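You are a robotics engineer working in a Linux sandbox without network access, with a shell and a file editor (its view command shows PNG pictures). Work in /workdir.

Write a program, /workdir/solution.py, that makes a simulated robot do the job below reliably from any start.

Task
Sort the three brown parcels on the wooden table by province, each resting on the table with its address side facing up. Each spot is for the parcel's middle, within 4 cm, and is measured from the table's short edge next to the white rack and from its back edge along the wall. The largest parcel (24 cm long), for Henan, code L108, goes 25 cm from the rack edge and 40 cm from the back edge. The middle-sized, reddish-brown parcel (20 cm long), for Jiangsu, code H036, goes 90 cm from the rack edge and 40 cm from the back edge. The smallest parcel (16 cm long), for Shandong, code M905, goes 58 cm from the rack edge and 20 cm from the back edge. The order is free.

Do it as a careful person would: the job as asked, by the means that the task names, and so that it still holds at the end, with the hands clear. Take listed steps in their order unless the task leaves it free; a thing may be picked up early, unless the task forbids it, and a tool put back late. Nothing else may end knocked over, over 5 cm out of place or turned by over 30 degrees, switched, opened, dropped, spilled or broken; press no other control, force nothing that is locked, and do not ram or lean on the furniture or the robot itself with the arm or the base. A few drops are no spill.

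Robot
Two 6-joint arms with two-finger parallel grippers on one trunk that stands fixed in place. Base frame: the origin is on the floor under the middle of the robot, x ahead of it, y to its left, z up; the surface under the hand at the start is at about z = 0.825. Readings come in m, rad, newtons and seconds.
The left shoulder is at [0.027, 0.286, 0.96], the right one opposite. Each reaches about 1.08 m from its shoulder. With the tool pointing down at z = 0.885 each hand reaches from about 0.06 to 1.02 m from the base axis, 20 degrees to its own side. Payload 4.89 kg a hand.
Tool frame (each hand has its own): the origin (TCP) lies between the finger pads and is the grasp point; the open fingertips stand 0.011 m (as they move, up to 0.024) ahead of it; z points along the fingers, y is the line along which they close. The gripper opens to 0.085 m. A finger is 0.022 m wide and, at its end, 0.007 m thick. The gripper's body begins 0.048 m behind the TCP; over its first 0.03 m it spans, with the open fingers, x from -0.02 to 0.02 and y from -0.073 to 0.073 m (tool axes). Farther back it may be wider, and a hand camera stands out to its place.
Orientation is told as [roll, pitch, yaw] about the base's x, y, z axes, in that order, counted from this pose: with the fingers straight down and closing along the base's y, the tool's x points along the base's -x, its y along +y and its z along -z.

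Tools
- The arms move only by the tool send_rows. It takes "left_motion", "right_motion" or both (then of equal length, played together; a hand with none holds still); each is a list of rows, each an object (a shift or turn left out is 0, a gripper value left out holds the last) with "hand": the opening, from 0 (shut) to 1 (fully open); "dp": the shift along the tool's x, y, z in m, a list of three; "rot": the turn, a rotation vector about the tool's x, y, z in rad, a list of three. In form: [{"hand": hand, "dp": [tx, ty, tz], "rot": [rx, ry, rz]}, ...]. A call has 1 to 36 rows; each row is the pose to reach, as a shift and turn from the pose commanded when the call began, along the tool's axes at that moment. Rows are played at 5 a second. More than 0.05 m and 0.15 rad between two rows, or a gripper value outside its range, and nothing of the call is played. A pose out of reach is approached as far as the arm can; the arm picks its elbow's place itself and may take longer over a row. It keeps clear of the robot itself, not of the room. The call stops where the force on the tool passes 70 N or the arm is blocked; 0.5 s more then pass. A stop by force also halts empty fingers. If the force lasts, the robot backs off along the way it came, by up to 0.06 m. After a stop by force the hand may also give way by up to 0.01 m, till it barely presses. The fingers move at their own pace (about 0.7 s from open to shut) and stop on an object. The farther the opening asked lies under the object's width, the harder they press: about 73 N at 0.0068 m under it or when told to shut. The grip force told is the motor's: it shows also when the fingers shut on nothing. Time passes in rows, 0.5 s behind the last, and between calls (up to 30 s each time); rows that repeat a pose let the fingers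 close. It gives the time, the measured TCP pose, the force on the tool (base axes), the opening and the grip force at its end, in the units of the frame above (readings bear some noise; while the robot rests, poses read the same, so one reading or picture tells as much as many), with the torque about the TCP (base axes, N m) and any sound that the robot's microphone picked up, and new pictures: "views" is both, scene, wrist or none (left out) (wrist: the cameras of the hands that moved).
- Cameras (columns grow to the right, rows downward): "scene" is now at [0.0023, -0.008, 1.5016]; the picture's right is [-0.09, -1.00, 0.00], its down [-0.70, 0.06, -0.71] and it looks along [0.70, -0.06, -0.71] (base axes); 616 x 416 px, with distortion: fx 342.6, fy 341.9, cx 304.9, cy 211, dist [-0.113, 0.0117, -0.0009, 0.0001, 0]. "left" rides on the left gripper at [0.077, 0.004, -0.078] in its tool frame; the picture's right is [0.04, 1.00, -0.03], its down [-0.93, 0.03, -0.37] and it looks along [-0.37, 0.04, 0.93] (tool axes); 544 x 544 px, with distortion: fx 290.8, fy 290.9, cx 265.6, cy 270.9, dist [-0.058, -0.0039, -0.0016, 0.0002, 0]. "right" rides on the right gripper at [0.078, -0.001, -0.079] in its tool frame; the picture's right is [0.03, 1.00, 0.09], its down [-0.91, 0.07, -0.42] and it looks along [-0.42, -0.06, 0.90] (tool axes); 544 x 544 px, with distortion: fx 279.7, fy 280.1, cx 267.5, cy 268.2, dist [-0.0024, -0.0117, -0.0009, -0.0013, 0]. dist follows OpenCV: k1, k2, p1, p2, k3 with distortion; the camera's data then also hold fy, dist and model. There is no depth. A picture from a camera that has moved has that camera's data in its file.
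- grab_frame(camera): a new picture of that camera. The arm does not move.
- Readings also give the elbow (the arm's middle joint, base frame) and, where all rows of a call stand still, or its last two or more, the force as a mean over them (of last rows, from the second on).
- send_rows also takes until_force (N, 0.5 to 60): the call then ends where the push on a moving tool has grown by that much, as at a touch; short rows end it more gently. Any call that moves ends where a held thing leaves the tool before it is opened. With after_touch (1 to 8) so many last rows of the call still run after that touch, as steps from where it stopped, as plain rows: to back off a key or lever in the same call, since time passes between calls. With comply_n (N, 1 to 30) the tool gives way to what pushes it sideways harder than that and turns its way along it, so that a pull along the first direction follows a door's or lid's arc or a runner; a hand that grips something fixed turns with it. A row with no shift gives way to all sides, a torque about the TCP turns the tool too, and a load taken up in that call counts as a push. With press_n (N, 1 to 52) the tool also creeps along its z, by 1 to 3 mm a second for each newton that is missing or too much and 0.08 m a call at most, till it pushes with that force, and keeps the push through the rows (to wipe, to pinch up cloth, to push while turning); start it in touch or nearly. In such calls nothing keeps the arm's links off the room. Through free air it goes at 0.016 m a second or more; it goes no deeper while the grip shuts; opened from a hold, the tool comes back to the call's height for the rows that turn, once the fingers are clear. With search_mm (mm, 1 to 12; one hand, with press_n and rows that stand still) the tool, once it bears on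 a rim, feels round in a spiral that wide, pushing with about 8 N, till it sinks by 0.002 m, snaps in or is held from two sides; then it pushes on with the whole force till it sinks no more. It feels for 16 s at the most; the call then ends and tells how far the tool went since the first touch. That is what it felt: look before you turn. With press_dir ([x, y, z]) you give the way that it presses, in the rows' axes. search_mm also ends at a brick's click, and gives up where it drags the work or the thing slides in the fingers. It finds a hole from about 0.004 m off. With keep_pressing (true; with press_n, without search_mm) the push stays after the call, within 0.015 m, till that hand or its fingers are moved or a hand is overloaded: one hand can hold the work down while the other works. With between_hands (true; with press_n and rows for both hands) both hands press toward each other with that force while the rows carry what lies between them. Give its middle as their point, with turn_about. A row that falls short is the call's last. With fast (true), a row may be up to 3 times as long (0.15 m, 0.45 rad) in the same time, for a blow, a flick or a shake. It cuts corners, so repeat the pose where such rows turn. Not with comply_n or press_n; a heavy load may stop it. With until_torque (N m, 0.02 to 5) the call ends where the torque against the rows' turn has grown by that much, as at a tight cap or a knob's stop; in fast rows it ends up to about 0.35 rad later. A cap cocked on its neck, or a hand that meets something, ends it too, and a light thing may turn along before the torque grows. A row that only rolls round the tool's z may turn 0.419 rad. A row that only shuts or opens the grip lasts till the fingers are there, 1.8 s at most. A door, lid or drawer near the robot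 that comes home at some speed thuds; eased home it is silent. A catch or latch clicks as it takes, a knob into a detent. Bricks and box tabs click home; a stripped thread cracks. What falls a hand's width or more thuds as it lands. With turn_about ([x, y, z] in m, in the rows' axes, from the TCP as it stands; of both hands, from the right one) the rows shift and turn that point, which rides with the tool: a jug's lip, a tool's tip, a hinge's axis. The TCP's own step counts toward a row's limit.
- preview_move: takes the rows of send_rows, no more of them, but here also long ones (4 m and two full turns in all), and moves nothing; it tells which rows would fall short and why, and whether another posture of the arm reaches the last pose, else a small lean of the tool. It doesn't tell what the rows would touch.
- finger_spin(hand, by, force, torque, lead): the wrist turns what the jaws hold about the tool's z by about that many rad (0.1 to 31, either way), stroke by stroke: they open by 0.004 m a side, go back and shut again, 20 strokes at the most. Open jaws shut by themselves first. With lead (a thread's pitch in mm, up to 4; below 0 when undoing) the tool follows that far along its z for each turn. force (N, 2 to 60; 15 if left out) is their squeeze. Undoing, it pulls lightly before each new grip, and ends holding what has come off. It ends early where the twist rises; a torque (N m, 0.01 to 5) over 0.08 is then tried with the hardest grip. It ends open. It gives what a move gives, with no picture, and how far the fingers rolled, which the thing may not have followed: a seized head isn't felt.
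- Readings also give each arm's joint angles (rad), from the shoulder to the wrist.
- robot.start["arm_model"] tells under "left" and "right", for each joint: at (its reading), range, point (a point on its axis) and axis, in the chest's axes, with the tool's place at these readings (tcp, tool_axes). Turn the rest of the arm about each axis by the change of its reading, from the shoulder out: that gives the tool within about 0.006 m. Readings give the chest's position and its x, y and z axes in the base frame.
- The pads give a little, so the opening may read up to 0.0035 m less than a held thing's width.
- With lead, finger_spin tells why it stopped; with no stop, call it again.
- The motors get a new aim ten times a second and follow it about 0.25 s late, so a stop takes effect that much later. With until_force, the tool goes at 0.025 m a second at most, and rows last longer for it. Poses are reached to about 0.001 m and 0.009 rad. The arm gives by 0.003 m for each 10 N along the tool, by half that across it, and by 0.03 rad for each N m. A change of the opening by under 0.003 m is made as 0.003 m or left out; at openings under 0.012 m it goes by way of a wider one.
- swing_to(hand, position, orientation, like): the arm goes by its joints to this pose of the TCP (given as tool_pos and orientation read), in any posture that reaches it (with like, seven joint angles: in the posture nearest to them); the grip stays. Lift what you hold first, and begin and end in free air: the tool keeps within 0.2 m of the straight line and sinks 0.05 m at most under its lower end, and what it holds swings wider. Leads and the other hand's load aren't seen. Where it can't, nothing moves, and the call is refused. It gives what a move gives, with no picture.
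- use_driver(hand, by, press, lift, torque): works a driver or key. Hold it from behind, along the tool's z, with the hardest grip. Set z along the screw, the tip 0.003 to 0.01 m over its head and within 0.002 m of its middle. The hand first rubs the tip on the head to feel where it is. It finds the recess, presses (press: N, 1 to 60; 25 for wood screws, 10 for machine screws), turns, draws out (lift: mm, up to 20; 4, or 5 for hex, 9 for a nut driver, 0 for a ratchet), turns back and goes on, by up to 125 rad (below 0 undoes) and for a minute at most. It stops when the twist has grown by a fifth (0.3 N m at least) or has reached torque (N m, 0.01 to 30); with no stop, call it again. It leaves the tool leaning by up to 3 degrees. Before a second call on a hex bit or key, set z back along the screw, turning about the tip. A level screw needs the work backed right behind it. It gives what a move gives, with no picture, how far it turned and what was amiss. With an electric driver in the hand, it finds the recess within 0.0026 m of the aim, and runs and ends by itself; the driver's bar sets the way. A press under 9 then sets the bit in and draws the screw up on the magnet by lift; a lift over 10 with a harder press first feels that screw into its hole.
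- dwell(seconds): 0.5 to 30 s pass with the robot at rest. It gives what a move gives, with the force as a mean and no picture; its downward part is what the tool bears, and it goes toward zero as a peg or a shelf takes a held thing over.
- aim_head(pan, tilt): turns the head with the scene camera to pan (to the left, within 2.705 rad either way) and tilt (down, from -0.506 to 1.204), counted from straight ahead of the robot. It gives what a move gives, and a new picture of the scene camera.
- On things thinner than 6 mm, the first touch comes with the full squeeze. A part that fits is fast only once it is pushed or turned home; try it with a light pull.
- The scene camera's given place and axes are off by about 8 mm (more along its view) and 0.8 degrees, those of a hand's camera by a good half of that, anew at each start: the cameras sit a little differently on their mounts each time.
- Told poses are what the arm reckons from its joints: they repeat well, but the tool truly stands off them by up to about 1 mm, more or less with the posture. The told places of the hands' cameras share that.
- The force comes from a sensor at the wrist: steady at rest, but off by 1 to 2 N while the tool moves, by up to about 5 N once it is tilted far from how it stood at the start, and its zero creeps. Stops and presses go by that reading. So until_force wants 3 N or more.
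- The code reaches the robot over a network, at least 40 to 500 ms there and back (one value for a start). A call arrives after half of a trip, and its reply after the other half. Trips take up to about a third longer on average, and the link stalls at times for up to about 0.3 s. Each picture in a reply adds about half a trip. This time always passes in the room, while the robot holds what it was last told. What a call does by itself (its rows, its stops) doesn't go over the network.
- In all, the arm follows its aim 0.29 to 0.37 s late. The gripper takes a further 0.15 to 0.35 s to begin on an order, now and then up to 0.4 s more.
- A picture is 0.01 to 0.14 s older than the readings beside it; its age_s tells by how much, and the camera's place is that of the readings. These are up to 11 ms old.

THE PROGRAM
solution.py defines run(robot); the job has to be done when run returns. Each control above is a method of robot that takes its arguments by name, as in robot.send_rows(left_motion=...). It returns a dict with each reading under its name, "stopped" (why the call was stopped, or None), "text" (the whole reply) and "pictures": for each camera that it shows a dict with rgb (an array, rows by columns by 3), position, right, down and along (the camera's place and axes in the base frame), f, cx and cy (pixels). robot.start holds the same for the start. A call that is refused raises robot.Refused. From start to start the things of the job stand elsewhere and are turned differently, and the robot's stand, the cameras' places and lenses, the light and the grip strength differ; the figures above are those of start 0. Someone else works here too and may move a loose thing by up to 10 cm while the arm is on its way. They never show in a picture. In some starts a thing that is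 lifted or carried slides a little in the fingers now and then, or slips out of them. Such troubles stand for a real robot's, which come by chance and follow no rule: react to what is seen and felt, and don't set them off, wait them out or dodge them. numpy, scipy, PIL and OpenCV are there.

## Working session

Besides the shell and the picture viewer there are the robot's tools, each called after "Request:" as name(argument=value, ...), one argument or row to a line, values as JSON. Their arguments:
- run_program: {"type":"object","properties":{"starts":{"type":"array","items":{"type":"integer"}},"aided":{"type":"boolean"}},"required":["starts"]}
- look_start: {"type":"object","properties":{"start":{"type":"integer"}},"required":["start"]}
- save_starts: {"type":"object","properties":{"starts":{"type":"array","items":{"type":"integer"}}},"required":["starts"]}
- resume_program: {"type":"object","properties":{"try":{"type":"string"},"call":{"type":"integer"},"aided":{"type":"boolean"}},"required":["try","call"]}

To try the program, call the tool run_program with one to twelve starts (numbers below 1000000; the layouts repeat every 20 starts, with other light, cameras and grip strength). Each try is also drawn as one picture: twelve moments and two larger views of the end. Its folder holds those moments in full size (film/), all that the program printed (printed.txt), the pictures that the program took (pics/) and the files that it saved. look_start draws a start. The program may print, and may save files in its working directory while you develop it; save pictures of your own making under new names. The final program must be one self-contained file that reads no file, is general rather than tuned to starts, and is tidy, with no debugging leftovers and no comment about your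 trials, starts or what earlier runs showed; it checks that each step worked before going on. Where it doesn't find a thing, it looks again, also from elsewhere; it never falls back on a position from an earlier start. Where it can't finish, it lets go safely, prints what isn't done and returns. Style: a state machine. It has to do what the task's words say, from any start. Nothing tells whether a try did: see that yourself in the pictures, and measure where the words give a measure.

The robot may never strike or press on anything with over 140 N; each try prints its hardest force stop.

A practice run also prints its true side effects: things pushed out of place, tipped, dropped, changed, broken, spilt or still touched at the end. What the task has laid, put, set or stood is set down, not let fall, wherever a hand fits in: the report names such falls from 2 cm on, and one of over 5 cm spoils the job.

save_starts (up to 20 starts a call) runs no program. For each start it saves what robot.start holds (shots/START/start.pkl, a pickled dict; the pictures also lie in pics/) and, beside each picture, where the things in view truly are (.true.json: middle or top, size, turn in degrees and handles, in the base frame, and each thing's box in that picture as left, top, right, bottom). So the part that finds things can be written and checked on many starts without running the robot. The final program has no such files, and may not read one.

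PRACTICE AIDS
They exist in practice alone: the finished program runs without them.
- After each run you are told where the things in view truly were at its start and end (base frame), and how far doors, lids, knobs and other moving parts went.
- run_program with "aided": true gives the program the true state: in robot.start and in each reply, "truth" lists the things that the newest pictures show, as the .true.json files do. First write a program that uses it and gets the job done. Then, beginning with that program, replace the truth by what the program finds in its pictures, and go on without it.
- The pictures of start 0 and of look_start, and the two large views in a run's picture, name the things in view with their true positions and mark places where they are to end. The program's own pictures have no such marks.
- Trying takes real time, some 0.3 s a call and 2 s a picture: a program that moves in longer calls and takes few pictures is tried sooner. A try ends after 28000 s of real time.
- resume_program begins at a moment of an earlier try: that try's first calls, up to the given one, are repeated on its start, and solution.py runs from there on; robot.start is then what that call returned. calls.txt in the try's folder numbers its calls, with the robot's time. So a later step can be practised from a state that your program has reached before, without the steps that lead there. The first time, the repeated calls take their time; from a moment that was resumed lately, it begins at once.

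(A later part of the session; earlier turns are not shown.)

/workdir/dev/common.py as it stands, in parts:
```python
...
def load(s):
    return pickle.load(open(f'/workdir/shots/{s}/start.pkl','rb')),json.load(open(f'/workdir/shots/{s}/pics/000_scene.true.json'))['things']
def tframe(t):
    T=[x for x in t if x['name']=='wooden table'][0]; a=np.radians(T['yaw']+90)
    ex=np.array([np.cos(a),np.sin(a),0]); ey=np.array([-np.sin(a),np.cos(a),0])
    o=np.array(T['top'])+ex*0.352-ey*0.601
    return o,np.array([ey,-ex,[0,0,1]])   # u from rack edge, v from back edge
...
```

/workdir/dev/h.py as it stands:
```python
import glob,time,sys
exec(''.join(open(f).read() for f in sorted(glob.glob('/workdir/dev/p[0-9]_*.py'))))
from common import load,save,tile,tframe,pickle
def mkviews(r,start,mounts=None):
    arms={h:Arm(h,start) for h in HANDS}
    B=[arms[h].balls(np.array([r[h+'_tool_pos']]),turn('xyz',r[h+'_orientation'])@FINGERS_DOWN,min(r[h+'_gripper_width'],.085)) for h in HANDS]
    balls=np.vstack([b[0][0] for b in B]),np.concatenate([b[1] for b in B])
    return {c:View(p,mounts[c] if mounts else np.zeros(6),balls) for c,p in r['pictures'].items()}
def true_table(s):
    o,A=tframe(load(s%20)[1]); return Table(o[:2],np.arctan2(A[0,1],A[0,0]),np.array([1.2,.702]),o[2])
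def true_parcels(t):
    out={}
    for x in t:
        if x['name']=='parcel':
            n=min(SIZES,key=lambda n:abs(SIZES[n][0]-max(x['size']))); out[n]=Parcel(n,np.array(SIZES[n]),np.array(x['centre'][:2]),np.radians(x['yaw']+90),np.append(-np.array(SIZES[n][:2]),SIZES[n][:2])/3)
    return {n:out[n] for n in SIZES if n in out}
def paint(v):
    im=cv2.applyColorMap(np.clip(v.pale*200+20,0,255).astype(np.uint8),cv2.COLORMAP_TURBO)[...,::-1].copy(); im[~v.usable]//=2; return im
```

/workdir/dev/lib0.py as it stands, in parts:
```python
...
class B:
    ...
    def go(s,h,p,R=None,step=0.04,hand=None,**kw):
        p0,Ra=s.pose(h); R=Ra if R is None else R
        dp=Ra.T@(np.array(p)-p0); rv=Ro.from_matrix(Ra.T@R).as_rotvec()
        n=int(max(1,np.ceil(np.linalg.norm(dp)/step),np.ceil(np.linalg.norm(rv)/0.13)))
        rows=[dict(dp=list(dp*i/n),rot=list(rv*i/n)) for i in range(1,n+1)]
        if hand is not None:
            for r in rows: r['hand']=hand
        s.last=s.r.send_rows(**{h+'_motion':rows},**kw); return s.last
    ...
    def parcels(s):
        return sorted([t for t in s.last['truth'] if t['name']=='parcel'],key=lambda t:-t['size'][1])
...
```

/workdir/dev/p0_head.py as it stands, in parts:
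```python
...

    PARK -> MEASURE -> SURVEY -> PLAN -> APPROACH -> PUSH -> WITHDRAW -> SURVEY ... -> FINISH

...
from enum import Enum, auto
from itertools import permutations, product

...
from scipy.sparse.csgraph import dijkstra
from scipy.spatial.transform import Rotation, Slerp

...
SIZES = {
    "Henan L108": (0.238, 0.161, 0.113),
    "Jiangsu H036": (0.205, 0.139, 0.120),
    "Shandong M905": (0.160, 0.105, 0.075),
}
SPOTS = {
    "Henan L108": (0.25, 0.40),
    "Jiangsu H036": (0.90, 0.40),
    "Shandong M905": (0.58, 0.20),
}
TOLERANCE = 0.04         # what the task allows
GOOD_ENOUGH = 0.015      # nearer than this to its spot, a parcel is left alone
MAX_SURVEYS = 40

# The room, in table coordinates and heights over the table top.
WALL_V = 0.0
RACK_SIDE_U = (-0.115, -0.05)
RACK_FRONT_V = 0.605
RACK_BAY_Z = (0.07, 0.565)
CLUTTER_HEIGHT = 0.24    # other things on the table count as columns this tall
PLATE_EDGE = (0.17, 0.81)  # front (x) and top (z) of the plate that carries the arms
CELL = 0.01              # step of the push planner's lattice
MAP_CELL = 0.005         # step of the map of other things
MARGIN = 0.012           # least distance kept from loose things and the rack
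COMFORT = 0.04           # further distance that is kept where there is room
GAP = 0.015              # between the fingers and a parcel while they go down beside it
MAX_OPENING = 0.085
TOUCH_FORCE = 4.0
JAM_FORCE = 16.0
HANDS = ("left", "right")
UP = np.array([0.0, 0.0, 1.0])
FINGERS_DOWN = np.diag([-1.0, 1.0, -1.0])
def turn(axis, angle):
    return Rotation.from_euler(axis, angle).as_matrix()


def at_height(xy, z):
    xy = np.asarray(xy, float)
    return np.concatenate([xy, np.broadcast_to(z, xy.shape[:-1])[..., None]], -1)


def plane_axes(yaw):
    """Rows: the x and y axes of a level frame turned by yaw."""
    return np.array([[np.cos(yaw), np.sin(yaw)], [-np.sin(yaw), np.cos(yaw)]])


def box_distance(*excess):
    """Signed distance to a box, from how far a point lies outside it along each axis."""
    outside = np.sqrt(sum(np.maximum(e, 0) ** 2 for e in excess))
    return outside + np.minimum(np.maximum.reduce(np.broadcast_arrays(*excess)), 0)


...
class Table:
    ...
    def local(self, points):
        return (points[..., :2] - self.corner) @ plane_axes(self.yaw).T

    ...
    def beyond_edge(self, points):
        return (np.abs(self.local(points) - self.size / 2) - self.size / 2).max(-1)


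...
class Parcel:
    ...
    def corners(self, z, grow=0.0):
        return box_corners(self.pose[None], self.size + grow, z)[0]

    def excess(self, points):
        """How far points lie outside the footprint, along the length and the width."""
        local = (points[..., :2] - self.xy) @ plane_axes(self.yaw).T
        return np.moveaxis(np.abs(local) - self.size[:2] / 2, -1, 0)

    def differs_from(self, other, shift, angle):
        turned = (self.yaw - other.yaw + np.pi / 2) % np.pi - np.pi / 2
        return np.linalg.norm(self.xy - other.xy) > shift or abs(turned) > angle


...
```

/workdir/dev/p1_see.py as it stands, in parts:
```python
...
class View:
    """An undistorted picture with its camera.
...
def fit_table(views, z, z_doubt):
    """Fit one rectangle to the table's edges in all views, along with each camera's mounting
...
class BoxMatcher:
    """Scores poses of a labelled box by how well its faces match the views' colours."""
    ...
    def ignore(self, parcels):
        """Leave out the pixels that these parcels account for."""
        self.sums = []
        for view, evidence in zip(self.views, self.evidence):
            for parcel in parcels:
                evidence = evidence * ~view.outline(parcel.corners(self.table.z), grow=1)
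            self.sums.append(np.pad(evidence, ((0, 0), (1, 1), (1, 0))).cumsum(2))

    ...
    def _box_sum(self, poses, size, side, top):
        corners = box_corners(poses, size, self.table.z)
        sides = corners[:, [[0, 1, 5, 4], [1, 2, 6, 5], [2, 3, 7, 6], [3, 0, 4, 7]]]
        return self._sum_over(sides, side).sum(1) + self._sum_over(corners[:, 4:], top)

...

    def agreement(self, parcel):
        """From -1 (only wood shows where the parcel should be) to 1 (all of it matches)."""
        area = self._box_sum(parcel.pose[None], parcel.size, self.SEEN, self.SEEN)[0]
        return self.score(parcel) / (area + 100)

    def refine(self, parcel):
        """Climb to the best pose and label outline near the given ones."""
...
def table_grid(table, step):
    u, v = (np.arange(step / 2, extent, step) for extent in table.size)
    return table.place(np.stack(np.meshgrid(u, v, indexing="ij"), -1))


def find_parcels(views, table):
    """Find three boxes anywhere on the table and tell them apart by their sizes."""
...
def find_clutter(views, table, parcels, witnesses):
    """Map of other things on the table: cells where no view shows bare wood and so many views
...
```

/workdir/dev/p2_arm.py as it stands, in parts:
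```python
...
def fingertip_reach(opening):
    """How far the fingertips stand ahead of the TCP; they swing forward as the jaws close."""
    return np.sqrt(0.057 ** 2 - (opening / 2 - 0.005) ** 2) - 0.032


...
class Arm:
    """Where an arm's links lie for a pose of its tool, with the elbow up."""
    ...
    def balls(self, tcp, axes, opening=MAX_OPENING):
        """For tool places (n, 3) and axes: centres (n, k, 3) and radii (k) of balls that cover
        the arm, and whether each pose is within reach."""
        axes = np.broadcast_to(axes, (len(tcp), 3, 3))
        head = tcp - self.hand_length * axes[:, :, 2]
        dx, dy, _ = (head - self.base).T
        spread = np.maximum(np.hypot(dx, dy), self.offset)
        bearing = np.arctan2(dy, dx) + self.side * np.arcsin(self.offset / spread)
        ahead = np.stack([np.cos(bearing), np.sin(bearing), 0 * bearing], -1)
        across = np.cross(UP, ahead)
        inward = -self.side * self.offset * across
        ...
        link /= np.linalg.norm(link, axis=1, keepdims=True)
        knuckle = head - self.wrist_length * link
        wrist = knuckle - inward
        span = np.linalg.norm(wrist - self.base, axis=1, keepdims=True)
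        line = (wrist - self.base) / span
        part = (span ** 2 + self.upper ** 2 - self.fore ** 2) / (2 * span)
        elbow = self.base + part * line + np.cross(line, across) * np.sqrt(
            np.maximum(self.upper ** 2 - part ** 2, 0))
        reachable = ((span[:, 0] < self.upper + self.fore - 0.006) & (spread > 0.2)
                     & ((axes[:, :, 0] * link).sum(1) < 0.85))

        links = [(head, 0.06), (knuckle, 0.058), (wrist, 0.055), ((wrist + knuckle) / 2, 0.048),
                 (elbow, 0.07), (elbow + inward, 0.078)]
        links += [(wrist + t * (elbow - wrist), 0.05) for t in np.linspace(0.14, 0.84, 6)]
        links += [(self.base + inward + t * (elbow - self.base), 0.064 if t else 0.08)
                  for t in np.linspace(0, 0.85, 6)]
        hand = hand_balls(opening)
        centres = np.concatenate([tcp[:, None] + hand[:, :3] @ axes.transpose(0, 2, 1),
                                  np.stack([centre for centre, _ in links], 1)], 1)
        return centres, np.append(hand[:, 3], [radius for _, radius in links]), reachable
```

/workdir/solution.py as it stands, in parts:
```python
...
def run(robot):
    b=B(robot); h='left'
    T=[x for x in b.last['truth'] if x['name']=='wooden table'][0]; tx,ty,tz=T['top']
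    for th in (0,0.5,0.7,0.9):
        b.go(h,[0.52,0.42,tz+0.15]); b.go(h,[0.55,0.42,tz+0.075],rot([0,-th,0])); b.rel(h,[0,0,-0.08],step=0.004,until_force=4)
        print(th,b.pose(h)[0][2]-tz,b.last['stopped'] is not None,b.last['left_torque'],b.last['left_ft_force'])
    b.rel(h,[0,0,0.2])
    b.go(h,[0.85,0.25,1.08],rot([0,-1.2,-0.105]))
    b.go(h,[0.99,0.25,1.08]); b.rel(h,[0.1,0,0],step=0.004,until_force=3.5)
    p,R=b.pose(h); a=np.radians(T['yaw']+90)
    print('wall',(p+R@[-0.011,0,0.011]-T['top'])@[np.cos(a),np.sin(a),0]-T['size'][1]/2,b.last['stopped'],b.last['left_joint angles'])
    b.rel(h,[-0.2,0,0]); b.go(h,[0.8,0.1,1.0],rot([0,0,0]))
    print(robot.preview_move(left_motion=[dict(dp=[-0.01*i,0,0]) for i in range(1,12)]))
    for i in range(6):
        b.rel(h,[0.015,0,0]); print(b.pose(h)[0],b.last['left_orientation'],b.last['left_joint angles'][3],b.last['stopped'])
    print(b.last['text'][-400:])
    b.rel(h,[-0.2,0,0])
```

```bash
cd /workdir/dev; python3 - <<'EOF'
s=open('p2_arm.py').read()
s=s.replace('''the arm, and whether each pose is within reach."""''','''the arm, and how much reach is left at each pose (below 0 where it can't be taken)."""''')
s=s.replace('''        reachable = ((span[:, 0] < self.upper + self.fore - 0.006) & (spread > 0.2)
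                     & ((axes[:, :, 0] * link).sum(1) < 0.85))
''','''        in_range = (spread > 0.2) & ((axes[:, :, 0] * link).sum(1) < 0.85)
        slack = np.where(in_range, self.upper + self.fore - span[:, 0], -1.0)
''')
s=s.replace("for _, radius in links]), reachable","for _, radius in links]), slack")
s+='''class Room:
    """Distances to the wall, the rack and the things on the table."""

    BORDER = 60

    def __init__(self, table, clutter):
        self.table = table
        taken = np.pad(clutter, self.BORDER)
        self.clutter_distance = (ndimage.distance_transform_edt(~taken) * MAP_CELL
                                 if taken.any() else np.ones(taken.shape))

    def to_clutter(self, uv):
        index = np.clip(uv / MAP_CELL + self.BORDER, 0, np.array(self.clutter_distance.shape) - 1)
        return self.clutter_distance[tuple(np.moveaxis(index.astype(int), -1, 0))]

    def clearance(self, centres, radii, parcels):
        """Free room round each set of balls (..., k, 3), beyond the margin that must be kept."""
        uv = self.table.local(centres)
        u, v, z = uv[..., 0], uv[..., 1], centres[..., 2] - self.table.z
        (inner, outer), (low, high) = RACK_SIDE_U, RACK_BAY_Z
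        gaps = [
            box_distance(np.maximum(inner - u, u - outer), v - RACK_FRONT_V),
            box_distance(u - outer, v - RACK_FRONT_V, np.minimum(z - low, high - z)),
            box_distance(centres[..., 0] - PLATE_EDGE[0], centres[..., 2] - PLATE_EDGE[1]),
            box_distance(self.to_clutter(uv), z - CLUTTER_HEIGHT),
        ] + [box_distance(*parcel.excess(centres), z - parcel.size[2]) for parcel in parcels]
        return (np.minimum(reduce(np.minimum, gaps) - MARGIN, v - WALL_V) - radii).min(-1)


def through(waypoints, step=0.03, turn_step=0.12):
    """Closely spaced tool places and axes along straight lines through (place, axes) poses."""
    places, axes = [], []
    for (p0, a0), (p1, a1) in pairwise(waypoints):
        angle = Rotation.from_matrix(a0.T @ a1).magnitude()
        count = int(max(np.linalg.norm(p1 - p0) / step, angle / turn_step)) + 1
        parts = np.arange(1, count + 1) / count
        places.append(p0 + parts[:, None] * (p1 - p0))
        axes.append(Slerp([0, 1], Rotation.from_matrix([a0, a1]))(parts).as_matrix())
    return np.concatenate(places), np.concatenate(axes)


def ways_up(arm, low, high):
    """Ways from a pose near the table to one high over it: rise, drawing back a little."""
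    place, axes = low
    back = at_height((arm.base - place)[:2], 0.0)
    back /= np.linalg.norm(back)
    return [[low, (place + rise * UP + draw * back, axes), high]
            for rise, draw in product((0.05, 0.11, 0.18), (0.0, 0.04, 0.10))]


def ways_round_post(arm, low, high):
    """Ways out of the rack: swing backward, fold the arm, then swing forward inside the post."""
    place, axes = low
    out = place - arm.base

    def swung(offset, angle):
        about_base = turn("z", arm.side * angle)
        return arm.base + about_base @ offset, about_base @ axes

    ahead = -arm.side * np.arctan2(out[1], out[0])
    ways = []
    for back, radius in product((0.0, 0.2, 0.4, 0.6, 0.8), (0.23, 0.28)):
        folded = at_height(out[:2] * radius / np.linalg.norm(out[:2]), out[2] + 0.12)
        ways.append([swung(out, angle) for angle in np.linspace(0, back, 4)]
                    + [swung(folded, angle) for angle in np.linspace(back, ahead, 6)] + [high])
    return ways


def crowding(clearance):
    return 4 * np.maximum(1 - clearance / COMFORT, 0) ** 2


def safest_way(ways, arm, room, parcels, other_arm):
    """The way with the most room, of those that come no closer to anything than is allowed or
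    than their ends already are. None if there is no such way."""
    best, best_cost = None, np.inf
    for way in ways:
        places, axes = through(way[:1] + way, step=0.015)
        centres, radii, slack = arm.balls(places, axes)
        apart = np.linalg.norm(centres[:, :, None] - other_arm[0], axis=-1) - other_arm[1]
        free = np.minimum(room.clearance(centres, radii, parcels),
                          (apart.min(-1) - radii).min(-1))
        if free.min() < min(0, free[0], free[-1]) - 0.006 or slack.min() < 0.002:
            continue
        cost = np.linalg.norm(np.diff(places, axis=0), axis=1) @ (1 + 3 * crowding(free[1:] / 2))
        if cost < best_cost:
            best, best_cost = way, cost
    return best


'''
open('p2_arm.py','w').write(s)
s=open('p0_head.py').read()
s=s.replace("from itertools import permutations, product","from functools import cache, reduce\nfrom itertools import pairwise, permutations, product")
s=s.replace("np.maximum.reduce(np.broadcast_arrays(*excess))","reduce(np.maximum, excess)")
s=s.replace("GAP = 0.015              # between the fingers and a parcel while they go down beside it\n","")
open('p0_head.py','w').write(s)
EOF
cat > p3_plan.py <<'EOF'
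# -------------------------------------------------------------------------- planning pushes

@dataclass(frozen=True, eq=False)
class Contact:
    """One way of laying a hand's two fingers against the middle of a parcel's side face."""
    hand: str
    face: tuple          # the way into the face, along the parcel's length and width
    inward: np.ndarray   # the same in the base frame
    axes: np.ndarray
    opening: float
    offset: np.ndarray   # of the TCP from the middle of the parcel's foot
    depth: float         # of the lower fingertip under the parcel's top
    run: int             # steps ahead for each step sideways that the parcel will follow


@dataclass(frozen=True, eq=False)
class Stroke:
    """One push without letting go: the parcel's middle passes through the path's points."""
    name: str
    contact: Contact
    gap: float           # between fingers and face while the hand goes down
    path: np.ndarray


def contacts(parcel, table):
    """The hand poses to try on each face. A hand may lean over the parcel or along the face,
    which lends reach and keeps the wrist off the wall and the rack."""
    to_wall = at_height(-plane_axes(table.yaw)[1], 0.0)
    for face in ((1, 0), (-1, 0), (0, 1), (0, -1)):
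        inward = at_height(face @ plane_axes(parcel.yaw), 0.0)
        half_depth, half_width = (parcel.size[:2] if face[0] else parcel.size[1::-1]) / 2
        opening = min(MAX_OPENING, 2 * half_width - 0.045)
        # The line of travel through the parcel's middle has to pass between the fingers.
        run = max(3, int(np.ceil(half_depth / (opening / 2 - 0.008))))
        facing = turn("z", np.arctan2(inward[1], inward[0]))
        for flip, over, along in product((0, np.pi), (0, 0.21, 0.42), (0, -0.18, 0.18, -0.35, 0.35)):
            axes = facing @ turn("y", over) @ turn("x", along) @ turn("z", flip) @ FINGERS_DOWN
            if axes[:, 0] @ to_wall > 0.35 or axes[:, 2] @ to_wall < -0.1 or axes[2, 2] > -0.88:
                continue
            tips = np.array([[-0.011 * np.cos(flip), y * (opening / 2 + 0.0035),
                              fingertip_reach(opening)] for y in (-1, 1)]) @ axes.T
            least = 0.025 - 0.025 * abs(along)
            upper = tips[tips[:, 2].argmax()]
            stand_off = half_depth + upper @ inward + least * np.tan(over)
            offset = (parcel.size[2] - least - upper[2]) * UP - stand_off * inward
            for hand in HANDS:
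                yield Contact(hand, face, inward, axes, opening, offset,
                              least + np.ptp(tips[:, 2]), run)


class PushPlanner:
    """Finds the cheapest strokes that slide one parcel, unturned, to an acceptable place.

    The places form a lattice along the parcel's sides. The graph holds one copy of it for "no
    hand on the parcel" and one for each contact; passing between copies begins or ends a stroke.
    """

    SPAN = 70

    def __init__(self, room, arms, parcel, others):
        self.room, self.arms, self.parcel, self.others = room, arms, parcel, others
        steps = np.moveaxis(np.mgrid[-self.SPAN:self.SPAN + 1, -self.SPAN:self.SPAN + 1], 0, -1)
        self.places = parcel.xy + CELL * steps @ plane_axes(parcel.yaw)
        self.here = self.SPAN, self.SPAN
        inner = room.table.beyond_edge(self.places) < 0
        inner &= np.abs(steps).max(-1) < self.SPAN - 10
        inner[self.here] = True
        self.free = np.full(inner.shape, -1.0)
        self.free[inner] = self._parcel_room(self.places[inner])
        self.allowed = self.free > min(0, self.free[self.here]) - 0.001
        self.count = self.allowed.sum()
        self.number = np.cumsum(self.allowed).reshape(inner.shape) - 1

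    def _parcel_room(self, places):
        foot = self.parcel.corners(0)[:4, :2] - self.parcel.xy
        rim = np.linspace(foot, np.roll(foot, 1, 0), 8, endpoint=False).reshape(-1, 2)
        points = at_height(places[:, None] + rim, self.room.table.z + 0.06)
        overhang = self.room.table.beyond_edge(points).max(-1)
        return np.minimum(self.room.clearance(points, 0.0, self.others), 0.025 - overhang)

    def _hand_room(self, contact):
        arm, table = self.arms[contact.hand], self.room.table
        tcp = at_height(self.places, table.z) + contact.offset
        own_side = arm.side * (table.local(tcp)[..., 0] - table.size[0] / 2) > -0.17
        wanted = ndimage.binary_dilation(self.allowed) & own_side
        centres, radii, slack = arm.balls(tcp[wanted], contact.axes, contact.opening)
        wanted[wanted] = reached = slack > 0.018
        free = np.full(wanted.shape, -1.0)
        free[wanted] = self.room.clearance(centres[reached], radii, self.others)
        return free

    def _edges(self, contact, hand_room, first):
        """(from, to, cost) of the moves in a contact's copy, whose first node is `first`."""
        def ahead(grid, step):
            return np.roll(grid, -step, (0, 1))

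        face = np.array(contact.face)
        usable = self.allowed & (hand_room > 0)
        tilt = np.arccos(min(-contact.axes[2, 2], 1.0))
        entry_room = ahead(hand_room, -face)
        entry = usable & (entry_room > 0)
        nodes = first + self.number
        yield self.number[entry], nodes[entry], 0.2 + 0.2 * tilt + 0.08 * crowding(entry_room[entry])
        yield nodes[usable], self.number[usable], 0.01 + 0.04 * crowding(hand_room[usable])
        rate = 1 + 0.3 * tilt + crowding(self.free) + crowding(hand_room)
        moves = [(face, 0.0)] + [(k * contact.run * face + sign * face[::-1], 0.8 / k ** 2)
                                 for k, sign in product((1, 2), (-1, 1))]
        for step, slant_cost in moves:
            open_way = usable & ahead(usable, step) & ahead(usable, step // 2)
            cost = CELL * np.linalg.norm(step) * (ahead(rate, step // 2) + slant_cost)
            yield nodes[open_way], ahead(nodes, step)[open_way], cost[open_way]

    def plan(self, end_cost):
        """Gives the cost and the strokes, or (inf, []). end_cost prices ending at each place."""
        options = list(contacts(self.parcel, self.room.table))
        rooms = [self._hand_room(contact) for contact in options]
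        edges = [edge for k, option in enumerate(zip(options, rooms), 1)
                 for edge in self._edges(*option, k * self.count)]
        source, target, cost = map(np.concatenate, zip(*edges))
        size = (len(options) + 1) * self.count
        reach_cost, before = dijkstra(sparse.csr_matrix((cost, (source, target)), (size, size)),
                                      indices=self.number[self.here], return_predecessors=True)
        places = self.places[self.allowed]
        total = reach_cost[:self.count] + end_cost(places)
        if not np.isfinite(total.min()):
            return np.inf, []
        nodes = [total.argmin()]
        while before[nodes[-1]] >= 0:
            nodes.append(before[nodes[-1]])
        strokes = []
        for copy, group in groupby(reversed(nodes), lambda node: node // self.count):
            if copy:
                cells = np.array(list(group)) % self.count
                spare = rooms[copy - 1][self.allowed][cells[0]]
                strokes.append(Stroke(self.parcel.name, options[copy - 1],
                                      np.clip(0.005 + spare / 2, CELL, 0.025), places[cells]))
        return total.min(), strokes


class JobPlanner:
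    """Chooses the order of the parcels, and clears the way where they block each other."""

    def __init__(self, room, arms, parcels):
        self.room, self.arms, self.parcels = room, arms, parcels
        self.spots = {name: room.table.place(SPOTS[name]) for name in parcels}
        self.to_spot = cache(self._to_spot)

    def _to_spot(self, name, placed_before=frozenset(), alone=False):
        others = [replace(other, xy=self.spots[other.name]) if other.name in placed_before
                  else other for other in self.parcels.values() if other.name != name and not alone]

        def end_cost(places):
            miss = np.linalg.norm(places - self.spots[name], axis=1)
            return np.where(miss < 0.7 * TOLERANCE, 0.3 * (miss / GOOD_ENOUGH) ** 2, np.inf)

        return PushPlanner(self.room, self.arms, self.parcels[name], others).plan(end_cost)

    def best_order(self, names):
        """The cheapest order in which each of these parcels can reach its spot, or None."""
        def cost(order):
            return sum(self.to_spot(name, frozenset(order[:i]))[0] for i, name in enumerate(order))

        order = min(permutations(names), key=cost)
        return order if np.isfinite(cost(order)) else None

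    def make_way(self, name):
        """Strokes that take another parcel out of the way that this one would go."""
        strokes = self.to_spot(name, alone=True)[1]
        path = np.concatenate([stroke.path for stroke in strokes])
        hand_path = np.concatenate([stroke.path + stroke.contact.offset[:2] for stroke in strokes])
        radius = np.linalg.norm(self.parcels[name].size[:2]) / 2
        for blocker in (parcel for parcel in self.parcels.values() if parcel.name != name):
            def end_cost(places, own=np.linalg.norm(blocker.size[:2]) / 2):
                free = np.minimum(cdist(places, path).min(1) - radius,
                                  cdist(places, hand_path).min(1) - 0.08) - own
                return np.where(free > MARGIN, 0.05 * crowding(free), np.inf)

            others = [parcel for parcel in self.parcels.values() if parcel is not blocker]
            aside = PushPlanner(self.room, self.arms, blocker, others).plan(end_cost)[1]
            if aside:
                return aside
        return []

    def next_strokes(self, names):
        """The strokes for the parcel that should move next; none if nothing can be done."""
        order = self.best_order(names)
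        if order is None:
            names = [name for name in names if self.to_spot(name, alone=True)[1]]
            order = self.best_order(names)
        if order is None:
            for name in names:
                if strokes := self.make_way(name):
                    return strokes
        for name in order or names:
            if strokes := self.to_spot(name, frozenset())[1]:
                return strokes
        return []


EOF
sed -i 's/from itertools import pairwise/from itertools import groupby, pairwise/; s/^from scipy.spatial.transform/from scipy.spatial.distance import cdist\nfrom scipy.spatial.transform/' p0_head.py
cat > t3.py <<'EOF'
from h import *
def clut(T,discs):
    g=table_grid(T,MAP_CELL); m=np.zeros(g.shape[:2],bool)
    for c,r in discs: m|=np.linalg.norm(g-c,axis=-1)<r+0.005
    return m
def simulate(T,P,discs,d):
    arms={h:Arm(h,d) for h in HANDS}; room=Room(T,clut(T,discs)); out=''
    for it in range(7):
        todo=[n for n in P if np.linalg.norm(P[n].xy-T.place(SPOTS[n]))>0.028]
        if not todo: return True,out
        S=JobPlanner(room,arms,P).next_strokes(todo)
        if not S: return False,out+' STUCK '+str(todo)
        out+=' '+S[0].name[0]+':'
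        for s in S:
            c=s.contact; out+='%s%d/%d,'%(c.hand[0],100*np.linalg.norm(s.path[-1]-s.path[0]),np.degrees(np.arccos(min(1,-c.axes[2,2]))))
        P=dict(P); P[s.name]=replace(P[s.name],xy=s.path[-1])
    return False,out
if __name__=='__main__':
  for s in map(int,sys.argv[1:]):
    d,t=load(s); T=true_table(s); t0=time.time()
    print(s,*simulate(T,true_parcels(t),[(np.array(x['centre'][:2]),x['size'][0]/2) for x in t if x['name'] not in('parcel','wooden table')],d),round(time.time()-t0),flush=True)
EOF
export OMP_NUM_THREADS=1 OPENBLAS_NUM_THREADS=1; (timeout 550 python3 t3.py 0 1 2 3 4 5 6 7 8 9 > a.txt 2>&1 & timeout 550 python3 t3.py 10 11 12 13 14 15 16 17 18 19 > b.txt 2>&1; wait); cat a.txt b.txt
```

```text
0 True  J:l15/0, S:r16/0,r5/0, H:r24/15, 18
1 True  H:r18/12,r17/0, J:l18/12, S:r12/0,r39/0, 18
2 True  H:r39/15, S:l21/0,r24/0, J:l21/0,l8/0, 22
3 True  J:l22/12,l10/0, S:r11/0,r4/0, H:r18/26,r10/0, 14
4 True  H:r9/0,r18/12, J:l19/12,l21/0, S:r9/0, 18
5 True  J:l8/10,l18/0,l3/12, S:r11/0,r20/0, H:r14/10,r22/0, 12
6 True  H:r16/15,r15/26, S:r12/0,r16/0, J:l12/0,l21/0, 13
7 True  J:l26/0, S:r15/0,r39/0, H:r6/0,r4/12, 14
8 True  H:r10/0,r23/0, S:r26/0,l16/0, J:l11/0,l11/0, 12
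9 True  H:r18/0, J:l11/0, S:r17/0,r36/0, 13
10 True  H:r10/0,r18/0, S:l48/0, J:l9/0,l12/0, 14
11 True  H:r20/15,r16/0, J:l6/20,l26/15, S:l5/12,r7/0, 20
12 True  H:r10/0,r9/0, J:l22/15,l20/0, S:r39/0,r7/0, 18
13 True  H:r8/12,r20/12, J:l12/20,l27/24, S:r8/0,r4/0, 17
14 True  H:r8/0,r6/0, J:l9/0,l15/0, S:r45/0, 18
15 True  J:l21/10,l18/0, S:r19/0,r21/15, H:r12/0,r15/0, 16
16 True  H:r9/0, S:r25/0, J:l8/0,l24/0, 13
17 True  J:l14/0,l19/0, S:r14/0,r18/0, H:r23/26, 15
18 True  J:l12/0, S:r21/0,r5/0, H:r6/12,r9/0, 14
19 True  H:r21/0,r14/0, J:l13/0,l5/0, S:l30/0,r34/0, 21
```

```bash
cd /workdir/dev; cat > p4_machine.py <<'EOF'
# ------------------------------------------------------------------------ the state machine

class State(Enum):
    PARK = auto()
    MEASURE = auto()
    SURVEY = auto()
    PLAN = auto()
    APPROACH = auto()
    LOWER = auto()
    PUSH = auto()
    WITHDRAW = auto()
    FINISH = auto()


class Trouble(Exception):
    """A step did not work out."""


class Sorter:
    """Each state's method does one step, checks it and returns the next state."""

    # Where the hands look from: (toward the robot, to their own side, up, tilt), from the
    # table's middle. The next one is taken after any trouble.
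    VIEWPOINTS = ((0.12, 0.28, 0.55, 0.18), (0.16, 0.19, 0.60, 0.20), (0.02, 0.34, 0.52, 0.05))
    LEG = 0.15           # a push pauses for a look after this far

    def __init__(self, robot):
        self.robot, self.reading = robot, robot.start
        self.arms = {hand: Arm(hand, robot.start) for hand in HANDS}
        self.mounts = {camera: np.zeros(6) for camera in ("scene",) + HANDS}
        self.table = self.room = self.stroke = None
        self.parcels, self.legs = {}, []
        self.seen_since_push = False
        self.troubles = self.strokes_begun = 0

    def run(self):
        steps = {State.PARK: self.park, State.MEASURE: self.measure, State.SURVEY: self.survey,
                 State.PLAN: self.plan, State.APPROACH: self.approach, State.LOWER: self.lower,
                 State.PUSH: self.push, State.WITHDRAW: self.withdraw}
        state = State.PARK
        while state is not State.FINISH:
            try:
                state = steps[state]()
            except (Trouble, self.robot.Refused) as trouble:
                print(f"{state.name}: {trouble}")
                state = self.after_trouble(state)
        self.report()

    def after_trouble(self, state):
        self.troubles += 1
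        if state in (State.APPROACH, State.LOWER, State.PUSH):
            return State.WITHDRAW
        if self.troubles > MAX_TROUBLES:
            return State.FINISH
        return State.SURVEY if state is State.PLAN else state

    # ---- states

    def park(self):
        """Find the table roughly, and bring both hands high over it, clear of the rack."""
        if self.troubles:
            for hand in HANDS:
                place, axes = self.pose(hand)
                if abs(place[1]) < abs(self.arms[hand].base[1]) and place[2] < 1.2:
                    self.move(hand, [(place + 0.1 * UP, axes)], until_force=JAM_FORCE)
            self.reading = self.robot.aim_head(pan=0.15 * (-1) ** self.troubles, tilt=0.85)
        self.table, _ = self.find_table(self.look(), *USUAL_TABLE_HEIGHT)
        self.room = Room(self.table, np.ones(table_grid(self.table, MAP_CELL).shape[:2], bool))
        self.raise_hands()
        middle = self.table.place(self.table.size / 2)
        self.reading = self.robot.aim_head(pan=float(np.arctan2(middle[1], middle[0])), tilt=0.87)
        return State.MEASURE

    def measure(self):
        """Feel the table's height at a bare place, then fix its edges and the cameras' mounts."""
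        self.raise_hands()
        views = self.look()
        self.table, self.mounts = self.find_table(views, *USUAL_TABLE_HEIGHT)
        self.take_stock(views)
        self.table, self.mounts = self.find_table(views, self.feel_table(), 0.001)
        self.take_stock(views)
        return State.SURVEY

    def survey(self):
        """See where everything stands now."""
        self.raise_hands()
        self.take_stock(self.look())
        return State.PLAN

    def plan(self):
        """Choose the next stroke, or finish."""
        names = [name for name in SIZES if self.miss(name) > GOOD_ENOUGH]
        if not names or self.strokes_begun >= MAX_STROKES or self.troubles > MAX_TROUBLES:
            return State.FINISH
        strokes = JobPlanner(self.room, self.arms, self.parcels).next_strokes(names)
        if not strokes:
            if all(self.miss(name) < 0.75 * TOLERANCE for name in names):
                return State.FINISH
            raise Trouble("no free way for " + ", ".join(names))
        self.stroke = strokes[0]
        self.strokes_begun += 1
        return State.APPROACH

    def approach(self):
        """Bring the fingers just over their place beside the parcel, and see that it's there."""
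        contact = self.stroke.contact
        over = self.beside_parcel() + (contact.depth + HOVER) * UP, contact.axes
        ways = ways_up(self.arms[contact.hand], over, self.pose(contact.hand))
        self.travel(contact.hand, [way[::-1] for way in ways], contact.opening)
        self.check_scene()
        return State.LOWER

    def lower(self):
        """Go down beside the parcel, feeling for anything in the way."""
        contact, path = self.stroke.contact, self.stroke.path
        self.seen_since_push = False
        self.move(contact.hand, [(self.beside_parcel(), contact.axes)], until_force=TOUCH_FORCE)
        gone = np.linalg.norm(path - path[0], axis=1)
        self.legs = np.split(path, np.flatnonzero(np.diff(np.ceil(gone / self.LEG))) + 1)
        return State.PUSH

    def push(self):
        """Push along one leg of the stroke, and see that the parcel has come along."""
        name, contact, leg = self.stroke.name, self.stroke.contact, self.legs.pop(0)
        poses = [(at_height(xy, self.table.z) + contact.offset, contact.axes) for xy in leg]
        try:
            self.move(contact.hand, poses, until_force=JAM_FORCE)
        finally:
            pushed_to = (self.pose(contact.hand)[0] - contact.offset)[:2]
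            self.parcels[name] = replace(self.parcels[name], xy=pushed_to)
        if not self.legs:
            return State.WITHDRAW
        self.check_scene()
        return State.PUSH

    def withdraw(self):
        """Take the fingers off the parcel's face and over its top."""
        contact = self.stroke.contact
        place, axes = self.pose(contact.hand)
        clear = self.table.z + contact.offset[2] + contact.depth + HOVER
        if place[2] < clear - 0.005:
            off = place - 0.007 * contact.inward
            self.move(contact.hand, [(off, axes), (at_height(off[:2], clear), axes)],
                      until_force=JAM_FORCE)
        return State.SURVEY

    def report(self):
        for name in SIZES:
            if not self.seen_since_push:
                print(f"NOT DONE: could not see where {name} stands")
            elif self.miss(name) > TOLERANCE:
                print(f"NOT DONE: {name} is {100 * self.miss(name):.1f} cm from its spot")
            elif not self.parcels[name].label_is_up:
                print(f"NOT DONE: {name} is at its spot, but shows no address on top")
            else:
                print(f"{name}: address up, {100 * self.miss(name):.1f} cm from its spot")

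    # ---- looking

    def look(self):
        centres, radii = zip(*(self.arm_balls(hand) for hand in HANDS))
        balls = np.vstack(centres), np.concatenate(radii)
        return {camera: View(self.robot.grab_frame(camera=camera)["pictures"][camera], mount, balls)
                for camera, mount in self.mounts.items()}

    @staticmethod
    def find_table(views, z, z_doubt):
        found = fit_table(views, z, z_doubt)
        if found is None:
            raise Trouble("the table's edges are not in sight")
        return found

    def take_stock(self, views):
        views = list(views.values())
        parcels, agreements = find_parcels(views, self.table)
        unsure = [name for name in SIZES if agreements[name] < SURE]
        if unsure:
            raise Trouble("no clear sight of " + ", ".join(unsure))
        self.parcels, self.seen_since_push = parcels, True
        self.room = Room(self.table, find_clutter(views, self.table, parcels, witnesses=1))

    def check_scene(self):
        """Make sure that the parcels and the other things stand where the plan has them."""
        views = list(self.look().values())
        matcher = BoxMatcher(views, self.table)
        for name, parcel in self.parcels.items():
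            matcher.ignore([other for other in self.parcels.values() if other is not parcel])
            if matcher.has_moved(parcel):
                raise Trouble(f"{name} is not where it was expected")
        cells = table_grid(self.table, MAP_CELL)[find_clutter(views, self.table, self.parcels, 2)]
        new = cells[self.room.to_clutter(self.table.local(cells)) > 0.03]
        reach = np.linalg.norm(self.parcels[self.stroke.name].size[:2]) / 2 + MARGIN
        if (cdist(new, self.stroke.path).min(1) < reach).sum() > 20:
            raise Trouble("something new stands near the way")

    def miss(self, name):
        return np.linalg.norm(self.parcels[name].xy - self.table.place(SPOTS[name]))

    # ---- moving

    def pose(self, hand):
        return (np.array(self.reading[f"{hand}_tool_pos"]),
                turn("xyz", self.reading[f"{hand}_orientation"]) @ FINGERS_DOWN)

    def arm_balls(self, hand):
        place, axes = self.pose(hand)
        opening = min(self.reading[f"{hand}_gripper_width"], MAX_OPENING)
        centres, radii, _ = self.arms[hand].balls(place[None], axes, opening)
        return centres[0], radii

    def beside_parcel(self):
        contact = self.stroke.contact
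        return (at_height(self.stroke.path[0], self.table.z) + contact.offset
                - self.stroke.gap * contact.inward)

    def play(self, hand, poses, opening=None, **guard):
        """Take a tool through the poses. Gives why it was stopped, or None."""
        places, axes = through([self.pose(hand)] + poses, step=0.005 if guard else 0.03)
        grip = {} if opening is None else {"hand": float(opening / MAX_OPENING)}
        for first in range(0, len(places), 35):
            place, own = self.pose(hand)
            rows = [{"dp": ((p - place) @ own).tolist(),
                     "rot": Rotation.from_matrix(own.T @ a).as_rotvec().tolist(), **grip}
                    for p, a in zip(places[first:first + 35], axes[first:first + 35])]
            self.reading = self.robot.send_rows(**{f"{hand}_motion": rows + rows[-1:]}, **guard)
            if self.reading["stopped"]:
                break
        return self.reading["stopped"]

    def move(self, hand, poses, opening=None, **guard):
        stopped = self.play(hand, poses, opening, **guard)
        short = np.linalg.norm(self.pose(hand)[0] - poses[-1][0])
        if short > (0.004 if stopped else 0.01):
            raise Trouble(f"the {hand} hand fell {100 * short:.1f} cm short ({stopped})")

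    def travel(self, hand, ways, opening=MAX_OPENING):
        """Move along the safest of the ways, slowly and feeling if the rack is near."""
        other_arm = self.arm_balls(HANDS[hand == "left"])
        way = safest_way(ways, self.arms[hand], self.room, self.parcels.values(), other_arm)
        if way is None:
            raise Trouble(f"no free way for the {hand} hand")
        guard = {"until_force": JAM_FORCE} if self.table.local(way[0][0])[0] < 0.08 else {}
        self.move(hand, way[1:], opening, **guard)

    def raise_hands(self):
        back, aside, up, tilt = self.VIEWPOINTS[self.troubles % len(self.VIEWPOINTS)]
        for hand, arm in self.arms.items():
            xy = self.table.place(self.table.size / 2 + [arm.side * aside, back])
            now, high = self.pose(hand), (at_height(xy, self.table.z + up),
                                          turn("y", -tilt) @ FINGERS_DOWN)
            if np.linalg.norm(now[0] - high[0]) > 0.05:
                ways = [[now, high]] + ways_up(arm, now, high)
                if self.table.local(now[0])[0] < 0.15 and not self.parcels:
                    ways += ways_round_post(arm, now, high)
                self.travel(hand, ways)

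    def feel_table(self):
        """Touch the table lightly where there is the most room. Gives its height."""
        places = table_grid(self.table, 0.03).reshape(-1, 2)
        places = at_height(places[self.table.beyond_edge(places) < -0.1], self.table.z + 0.06)

        def best_place(hand):
            centres, radii, slack = self.arms[hand].balls(places, FINGERS_DOWN)
            free = self.room.clearance(centres, radii, self.parcels.values())
            worth = np.where(slack > 0.05, np.minimum(free, 0.12), -1) - 0.1 * np.linalg.norm(
                (places - self.pose(hand)[0])[:, :2], axis=1)
            return worth.max(), hand, places[worth.argmax()]

        _, hand, place = max(best_place(hand) for hand in HANDS)
        over = place, FINGERS_DOWN
        self.travel(hand, [way[::-1] for way in ways_up(self.arms[hand], over, self.pose(hand))])
        touched = self.play(hand, [(place - 0.1 * UP, FINGERS_DOWN)], until_force=TOUCH_FORCE)
        height = self.pose(hand)[0][2] - fingertip_reach(MAX_OPENING)
        self.move(hand, [over])
        if not touched or abs(height - self.table.z) > 0.04:
            raise Trouble("the table was not felt where it is seen")
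        return height


def run(robot):
    Sorter(robot).run()
EOF
python3 - <<'EOF'
s=open('p0_head.py').read()
s=s.replace("MAX_SURVEYS = 40\n","SURE = 0.4               # least agreement between a found parcel and the pictures\nMAX_STROKES = 30\nMAX_TROUBLES = 12\n")
s=s.replace("MAX_OPENING = 0.085\n","HOVER = 0.03             # of the fingertips over a parcel before they go down beside it\nMAX_OPENING = 0.085\n")
s=s.replace("# The room, in table","USUAL_TABLE_HEIGHT = (0.75, 0.02)  # first guess and its doubt; the true height is felt\n\n# The room, in table")
s=s.replace("APPROACH -> PUSH -> WITHDRAW -> SURVEY ... -> FINISH","APPROACH -> LOWER -> PUSH -> WITHDRAW -> SURVEY ...")
open('p0_head.py','w').write(s)
s=open('p1_see.py').read()
s=s.replace('''    def agreement(self, parcel):
        """From -1 (only wood shows where the parcel should be) to 1 (all of it matches)."""
        area = self._box_sum(parcel.pose[None], parcel.size, self.SEEN, self.SEEN)[0]
        return self.score(parcel) / (area + 100)
''','''    def _area(self, parcel):
        return self._box_sum(parcel.pose[None], parcel.size, self.SEEN, self.SEEN)[0]

    def agreement(self, parcel):
        """From -1 (only wood shows where the parcel should be) to 1 (all of it matches)."""
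        return self.score(parcel) / (self._area(parcel) + 300)

    def has_moved(self, parcel):
        """Whether the views clearly speak against the parcel standing where it is thought to."""
        area, score, refit = self._area(parcel), self.score(parcel), self.refine(parcel)
        return area > 500 and (score < 0.25 * area or (
            refit.differs_from(parcel, 0.018, 0.2) and self.score(refit) - score > 0.1 * area))
''')
open('p1_see.py','w').write(s)
EOF
cat > logger.py <<'EOF'


import pickle as _pk, time as _time
class _Dev(Sorter):
    log=[]
    def tr(self):
        out={}
        for x in self.reading.get('truth',[]):
            if x['name']=='parcel': out[min(SIZES,key=lambda n:abs(SIZES[n][0]-max(x['size'])))]=x
        return out
    def errs(self,only=None):
        T=self.tr()
        return ' '.join('%s(%d,%d,%d%s)'%(n[0],*(1000*(p.xy-T[n]['centre'][:2])),(np.degrees(p.yaw)-T[n]['yaw'])%180-90,' TILT%d'%T[n]['tilt'] if T[n]['tilt'] else '') for n,p in self.parcels.items() if n in T and only in(None,n))
    def look(self):
        import sys
        centres, radii = zip(*(self.arm_balls(hand) for hand in HANDS))
        balls = np.vstack(centres), np.concatenate(radii)
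        pics={c:self.robot.grab_frame(camera=c)["pictures"][c] for c in self.mounts}
        self.log.append(dict(who=sys._getframe(1).f_code.co_name,pics=pics,balls=balls,mounts=dict(self.mounts),truth=self.reading.get('truth'),time=self.reading['time'],
            table=self.table and vars(self.table),parcels={n:vars(p) for n,p in self.parcels.items()},stroke=self.stroke and dict(name=self.stroke.name,path=self.stroke.path,hand=self.stroke.contact.hand)))
        return {c:View(pics[c],m,balls) for c,m in self.mounts.items()}
    def plan(self):
        t=_time.process_time(); print('  t%.0f est'%self.reading['time'],self.errs(),end=' ')
        r=super().plan()
        if r is State.APPROACH:
            s=self.stroke;c=s.contact
            print('-> %s %s len%d tilt%d gap%d'%(s.name[0],c.hand[0],100*np.linalg.norm(s.path[-1]-s.path[0]),np.degrees(np.arccos(min(1,-c.axes[2,2]))),1000*s.gap),end=' ')
        else: print()
        return r
    def push(self):
        r=super().push()
        if r is State.WITHDRAW: print('end',self.errs(self.stroke.name),'F%.0f'%np.linalg.norm(self.reading[self.stroke.contact.hand+'_ft_force']))
        return r
def run(robot):
    s=_Dev(robot)
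    try: s.run()
    finally: _pk.dump(s.log,open('log.pkl','wb'))
EOF
cat > build.sh <<'EOF'
#!/bin/bash
cd /workdir/dev
cat p[0-9]_*.py > ../solution.py
if [ "$1" = dev ]; then cat logger.py >> ../solution.py; fi
python3 -c "import ast;ast.parse(open('../solution.py').read())"
EOF
chmod +x build.sh; ./build.sh dev; df -h /workdir | tail -1
```

```text
/dev/vda        252G  1.6G   80G   2% /
```

Request:
run_program(
  starts=[13,0],
  aided=true,
)

```text
start 13: the program ran to its end; ended at 473 s after 148 calls; force stops 0; side effects: none; picture: runs/007_start13/film.png
truly, at the start (base frame, m): parcel middle [0.85, -0.384, 0.819], turned 100.0 degrees; wooden table top [0.682, 0.001, 0.762], turned -94.0 degrees; parcel middle [0.963, 0.205, 0.823], turned -5.0 degrees; parcel middle [0.741, -0.052, 0.8], turned -48.0 degrees
truly, at the end (base frame, m): parcel middle [0.835, -0.322, 0.819], turned 97.0 degrees; wooden table top [0.682, 0.001, 0.762], turned -94.0 degrees; parcel middle [0.963, 0.205, 0.823], turned -5.0 degrees; parcel middle [0.741, -0.052, 0.8], turned -48.0 degrees
 r len23 tilt12 gap14 LOWER: the right hand fell 5.4 cm short (stopped in row 3 (right hand): the force on the tool changed by as much as was asked; the commanded pose now lies on the row's line, as far along as the tool got)
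SURVEY: the right hand fell 1.1 cm short (None)
  t170 est H(0,-2,-4) J(38,16,-84) S(-4,2,2) -> H r len23 tilt12 gap14 LOWER: the right hand fell 5.5 cm short (stopped in row 2 (right hand): the force on the tool changed by as much as was asked; the commanded pose now lies on the row's line, as far along as the tool got)
  t204 est H(189,548,-5) J(-138,-527,-86) S(-3,2,2) -> S r len8 tilt0 gap25 APPROACH: Jiangsu H036 is not where it was expected
  t237 est H(2,-3,-4) J(34,20,-89) S(-2,4,3) -> H r len23 tilt12 gap13 LOWER: the right hand fell 5.6 cm short (stopped in row 3 (right hand): the force on the tool changed by as much as was asked; the commanded pose now lies on the row's line, as far along as the tool got)
  t272 est H(0,-3,-5) J(35,12,89) S(-3,2,2) -> H r len23 tilt12 gap14 LOWER: the right hand fell 5.3 cm short (stopped in row 2 (right hand): the force on the tool changed by as much as was asked; the commanded pose now lies on the row's line, as far along as the tool got)
  t306 est H(1,-1,-5) J(36,23,-84) S(-4,2,2) -> H r len23 tilt12 gap14 LOWER: the right hand fell 5.1 cm short (stopped in row 3 (right hand): the force on the tool changed by as much as was asked; the commanded pose now lies on the row's line, as far along as the tool got)
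  t339 est H(2,-3,-3) J(37,20,-89) S(-2,4,2) -> H r len23 tilt12 gap14 LOWER: the right hand fell 5.1 cm short (stopped in row 3 (right hand): the force on the tool changed by as much as was asked; the commanded pose now lies on the row's line, as far along as the tool got)
  t374 est H(177,545,-7) J(-131,-528,-85) S(-3,2,2) -> S r len8 tilt0 gap25 APPROACH: Jiangsu H036 is not where it was expected
  t408 est H(187,552,-6) J(-139,-527,-85) S(-4,2,2) -> S r len8 tilt0 gap25 APPROACH: Jiangsu H036 is not where it was expected
  t442 est H(3,-3,-4) J(0,3,-1) S(-3,3,2) -> H r len23 tilt12 gap13 LOWER: the right hand fell 5.2 cm short (stopped in row 3 (right hand): the force on the tool changed by as much as was asked; the commanded pose now lies on the row's line, as far along as the tool got)
  t472 est H(181,539,-11) J(-131,-527,-85) S(-3,2,2) 
NOT DONE: Henan L108 is 69.8 cm from its spot
NOT DONE: Jiangsu H036 is 65.1 cm from its spot
NOT DONE: Shandong M905 is 9.2 cm from its spot

start 0: the program ran to its end; ended at 62 s after 64 calls; force stops 0; side effects: none; picture: runs/007_start0/film.png
truly, at the start (base frame, m): parcel middle [0.787, -0.534, 0.809], turned 161.0 degrees; wooden table top [0.655, -0.05, 0.753], turned -95.0 degrees; parcel middle [0.748, 0.152, 0.813], turned 145.0 degrees; parcel middle [0.641, -0.173, 0.79], turned 98.0 degrees
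truly, at the end (base frame, m): parcel middle [0.787, -0.534, 0.809], turned 161.0 degrees; wooden table top [0.655, -0.05, 0.753], turned -95.0 degrees; parcel middle [0.748, 0.152, 0.813], turned 145.0 degrees; parcel middle [0.641, -0.173, 0.79], turned 98.0 degrees
PARK: no free way for the right hand
PARK: no free way for the right hand
PARK: no free way for the right hand
PARK: no free way for the right hand
PARK: no free way for the right hand
PARK: no free way for the right hand
PARK: no free way for the right hand
PARK: no free way for the right hand
PARK: no free way for the right hand
PARK: no free way for the right hand
PARK: no free way for the right hand
PARK: no free way for the right hand
PARK: no free way for the right hand
NOT DONE: could not see where Henan L108 stands
NOT DONE: could not see where Jiangsu H036 stands
NOT DONE: could not see where Shandong M905 stands
```

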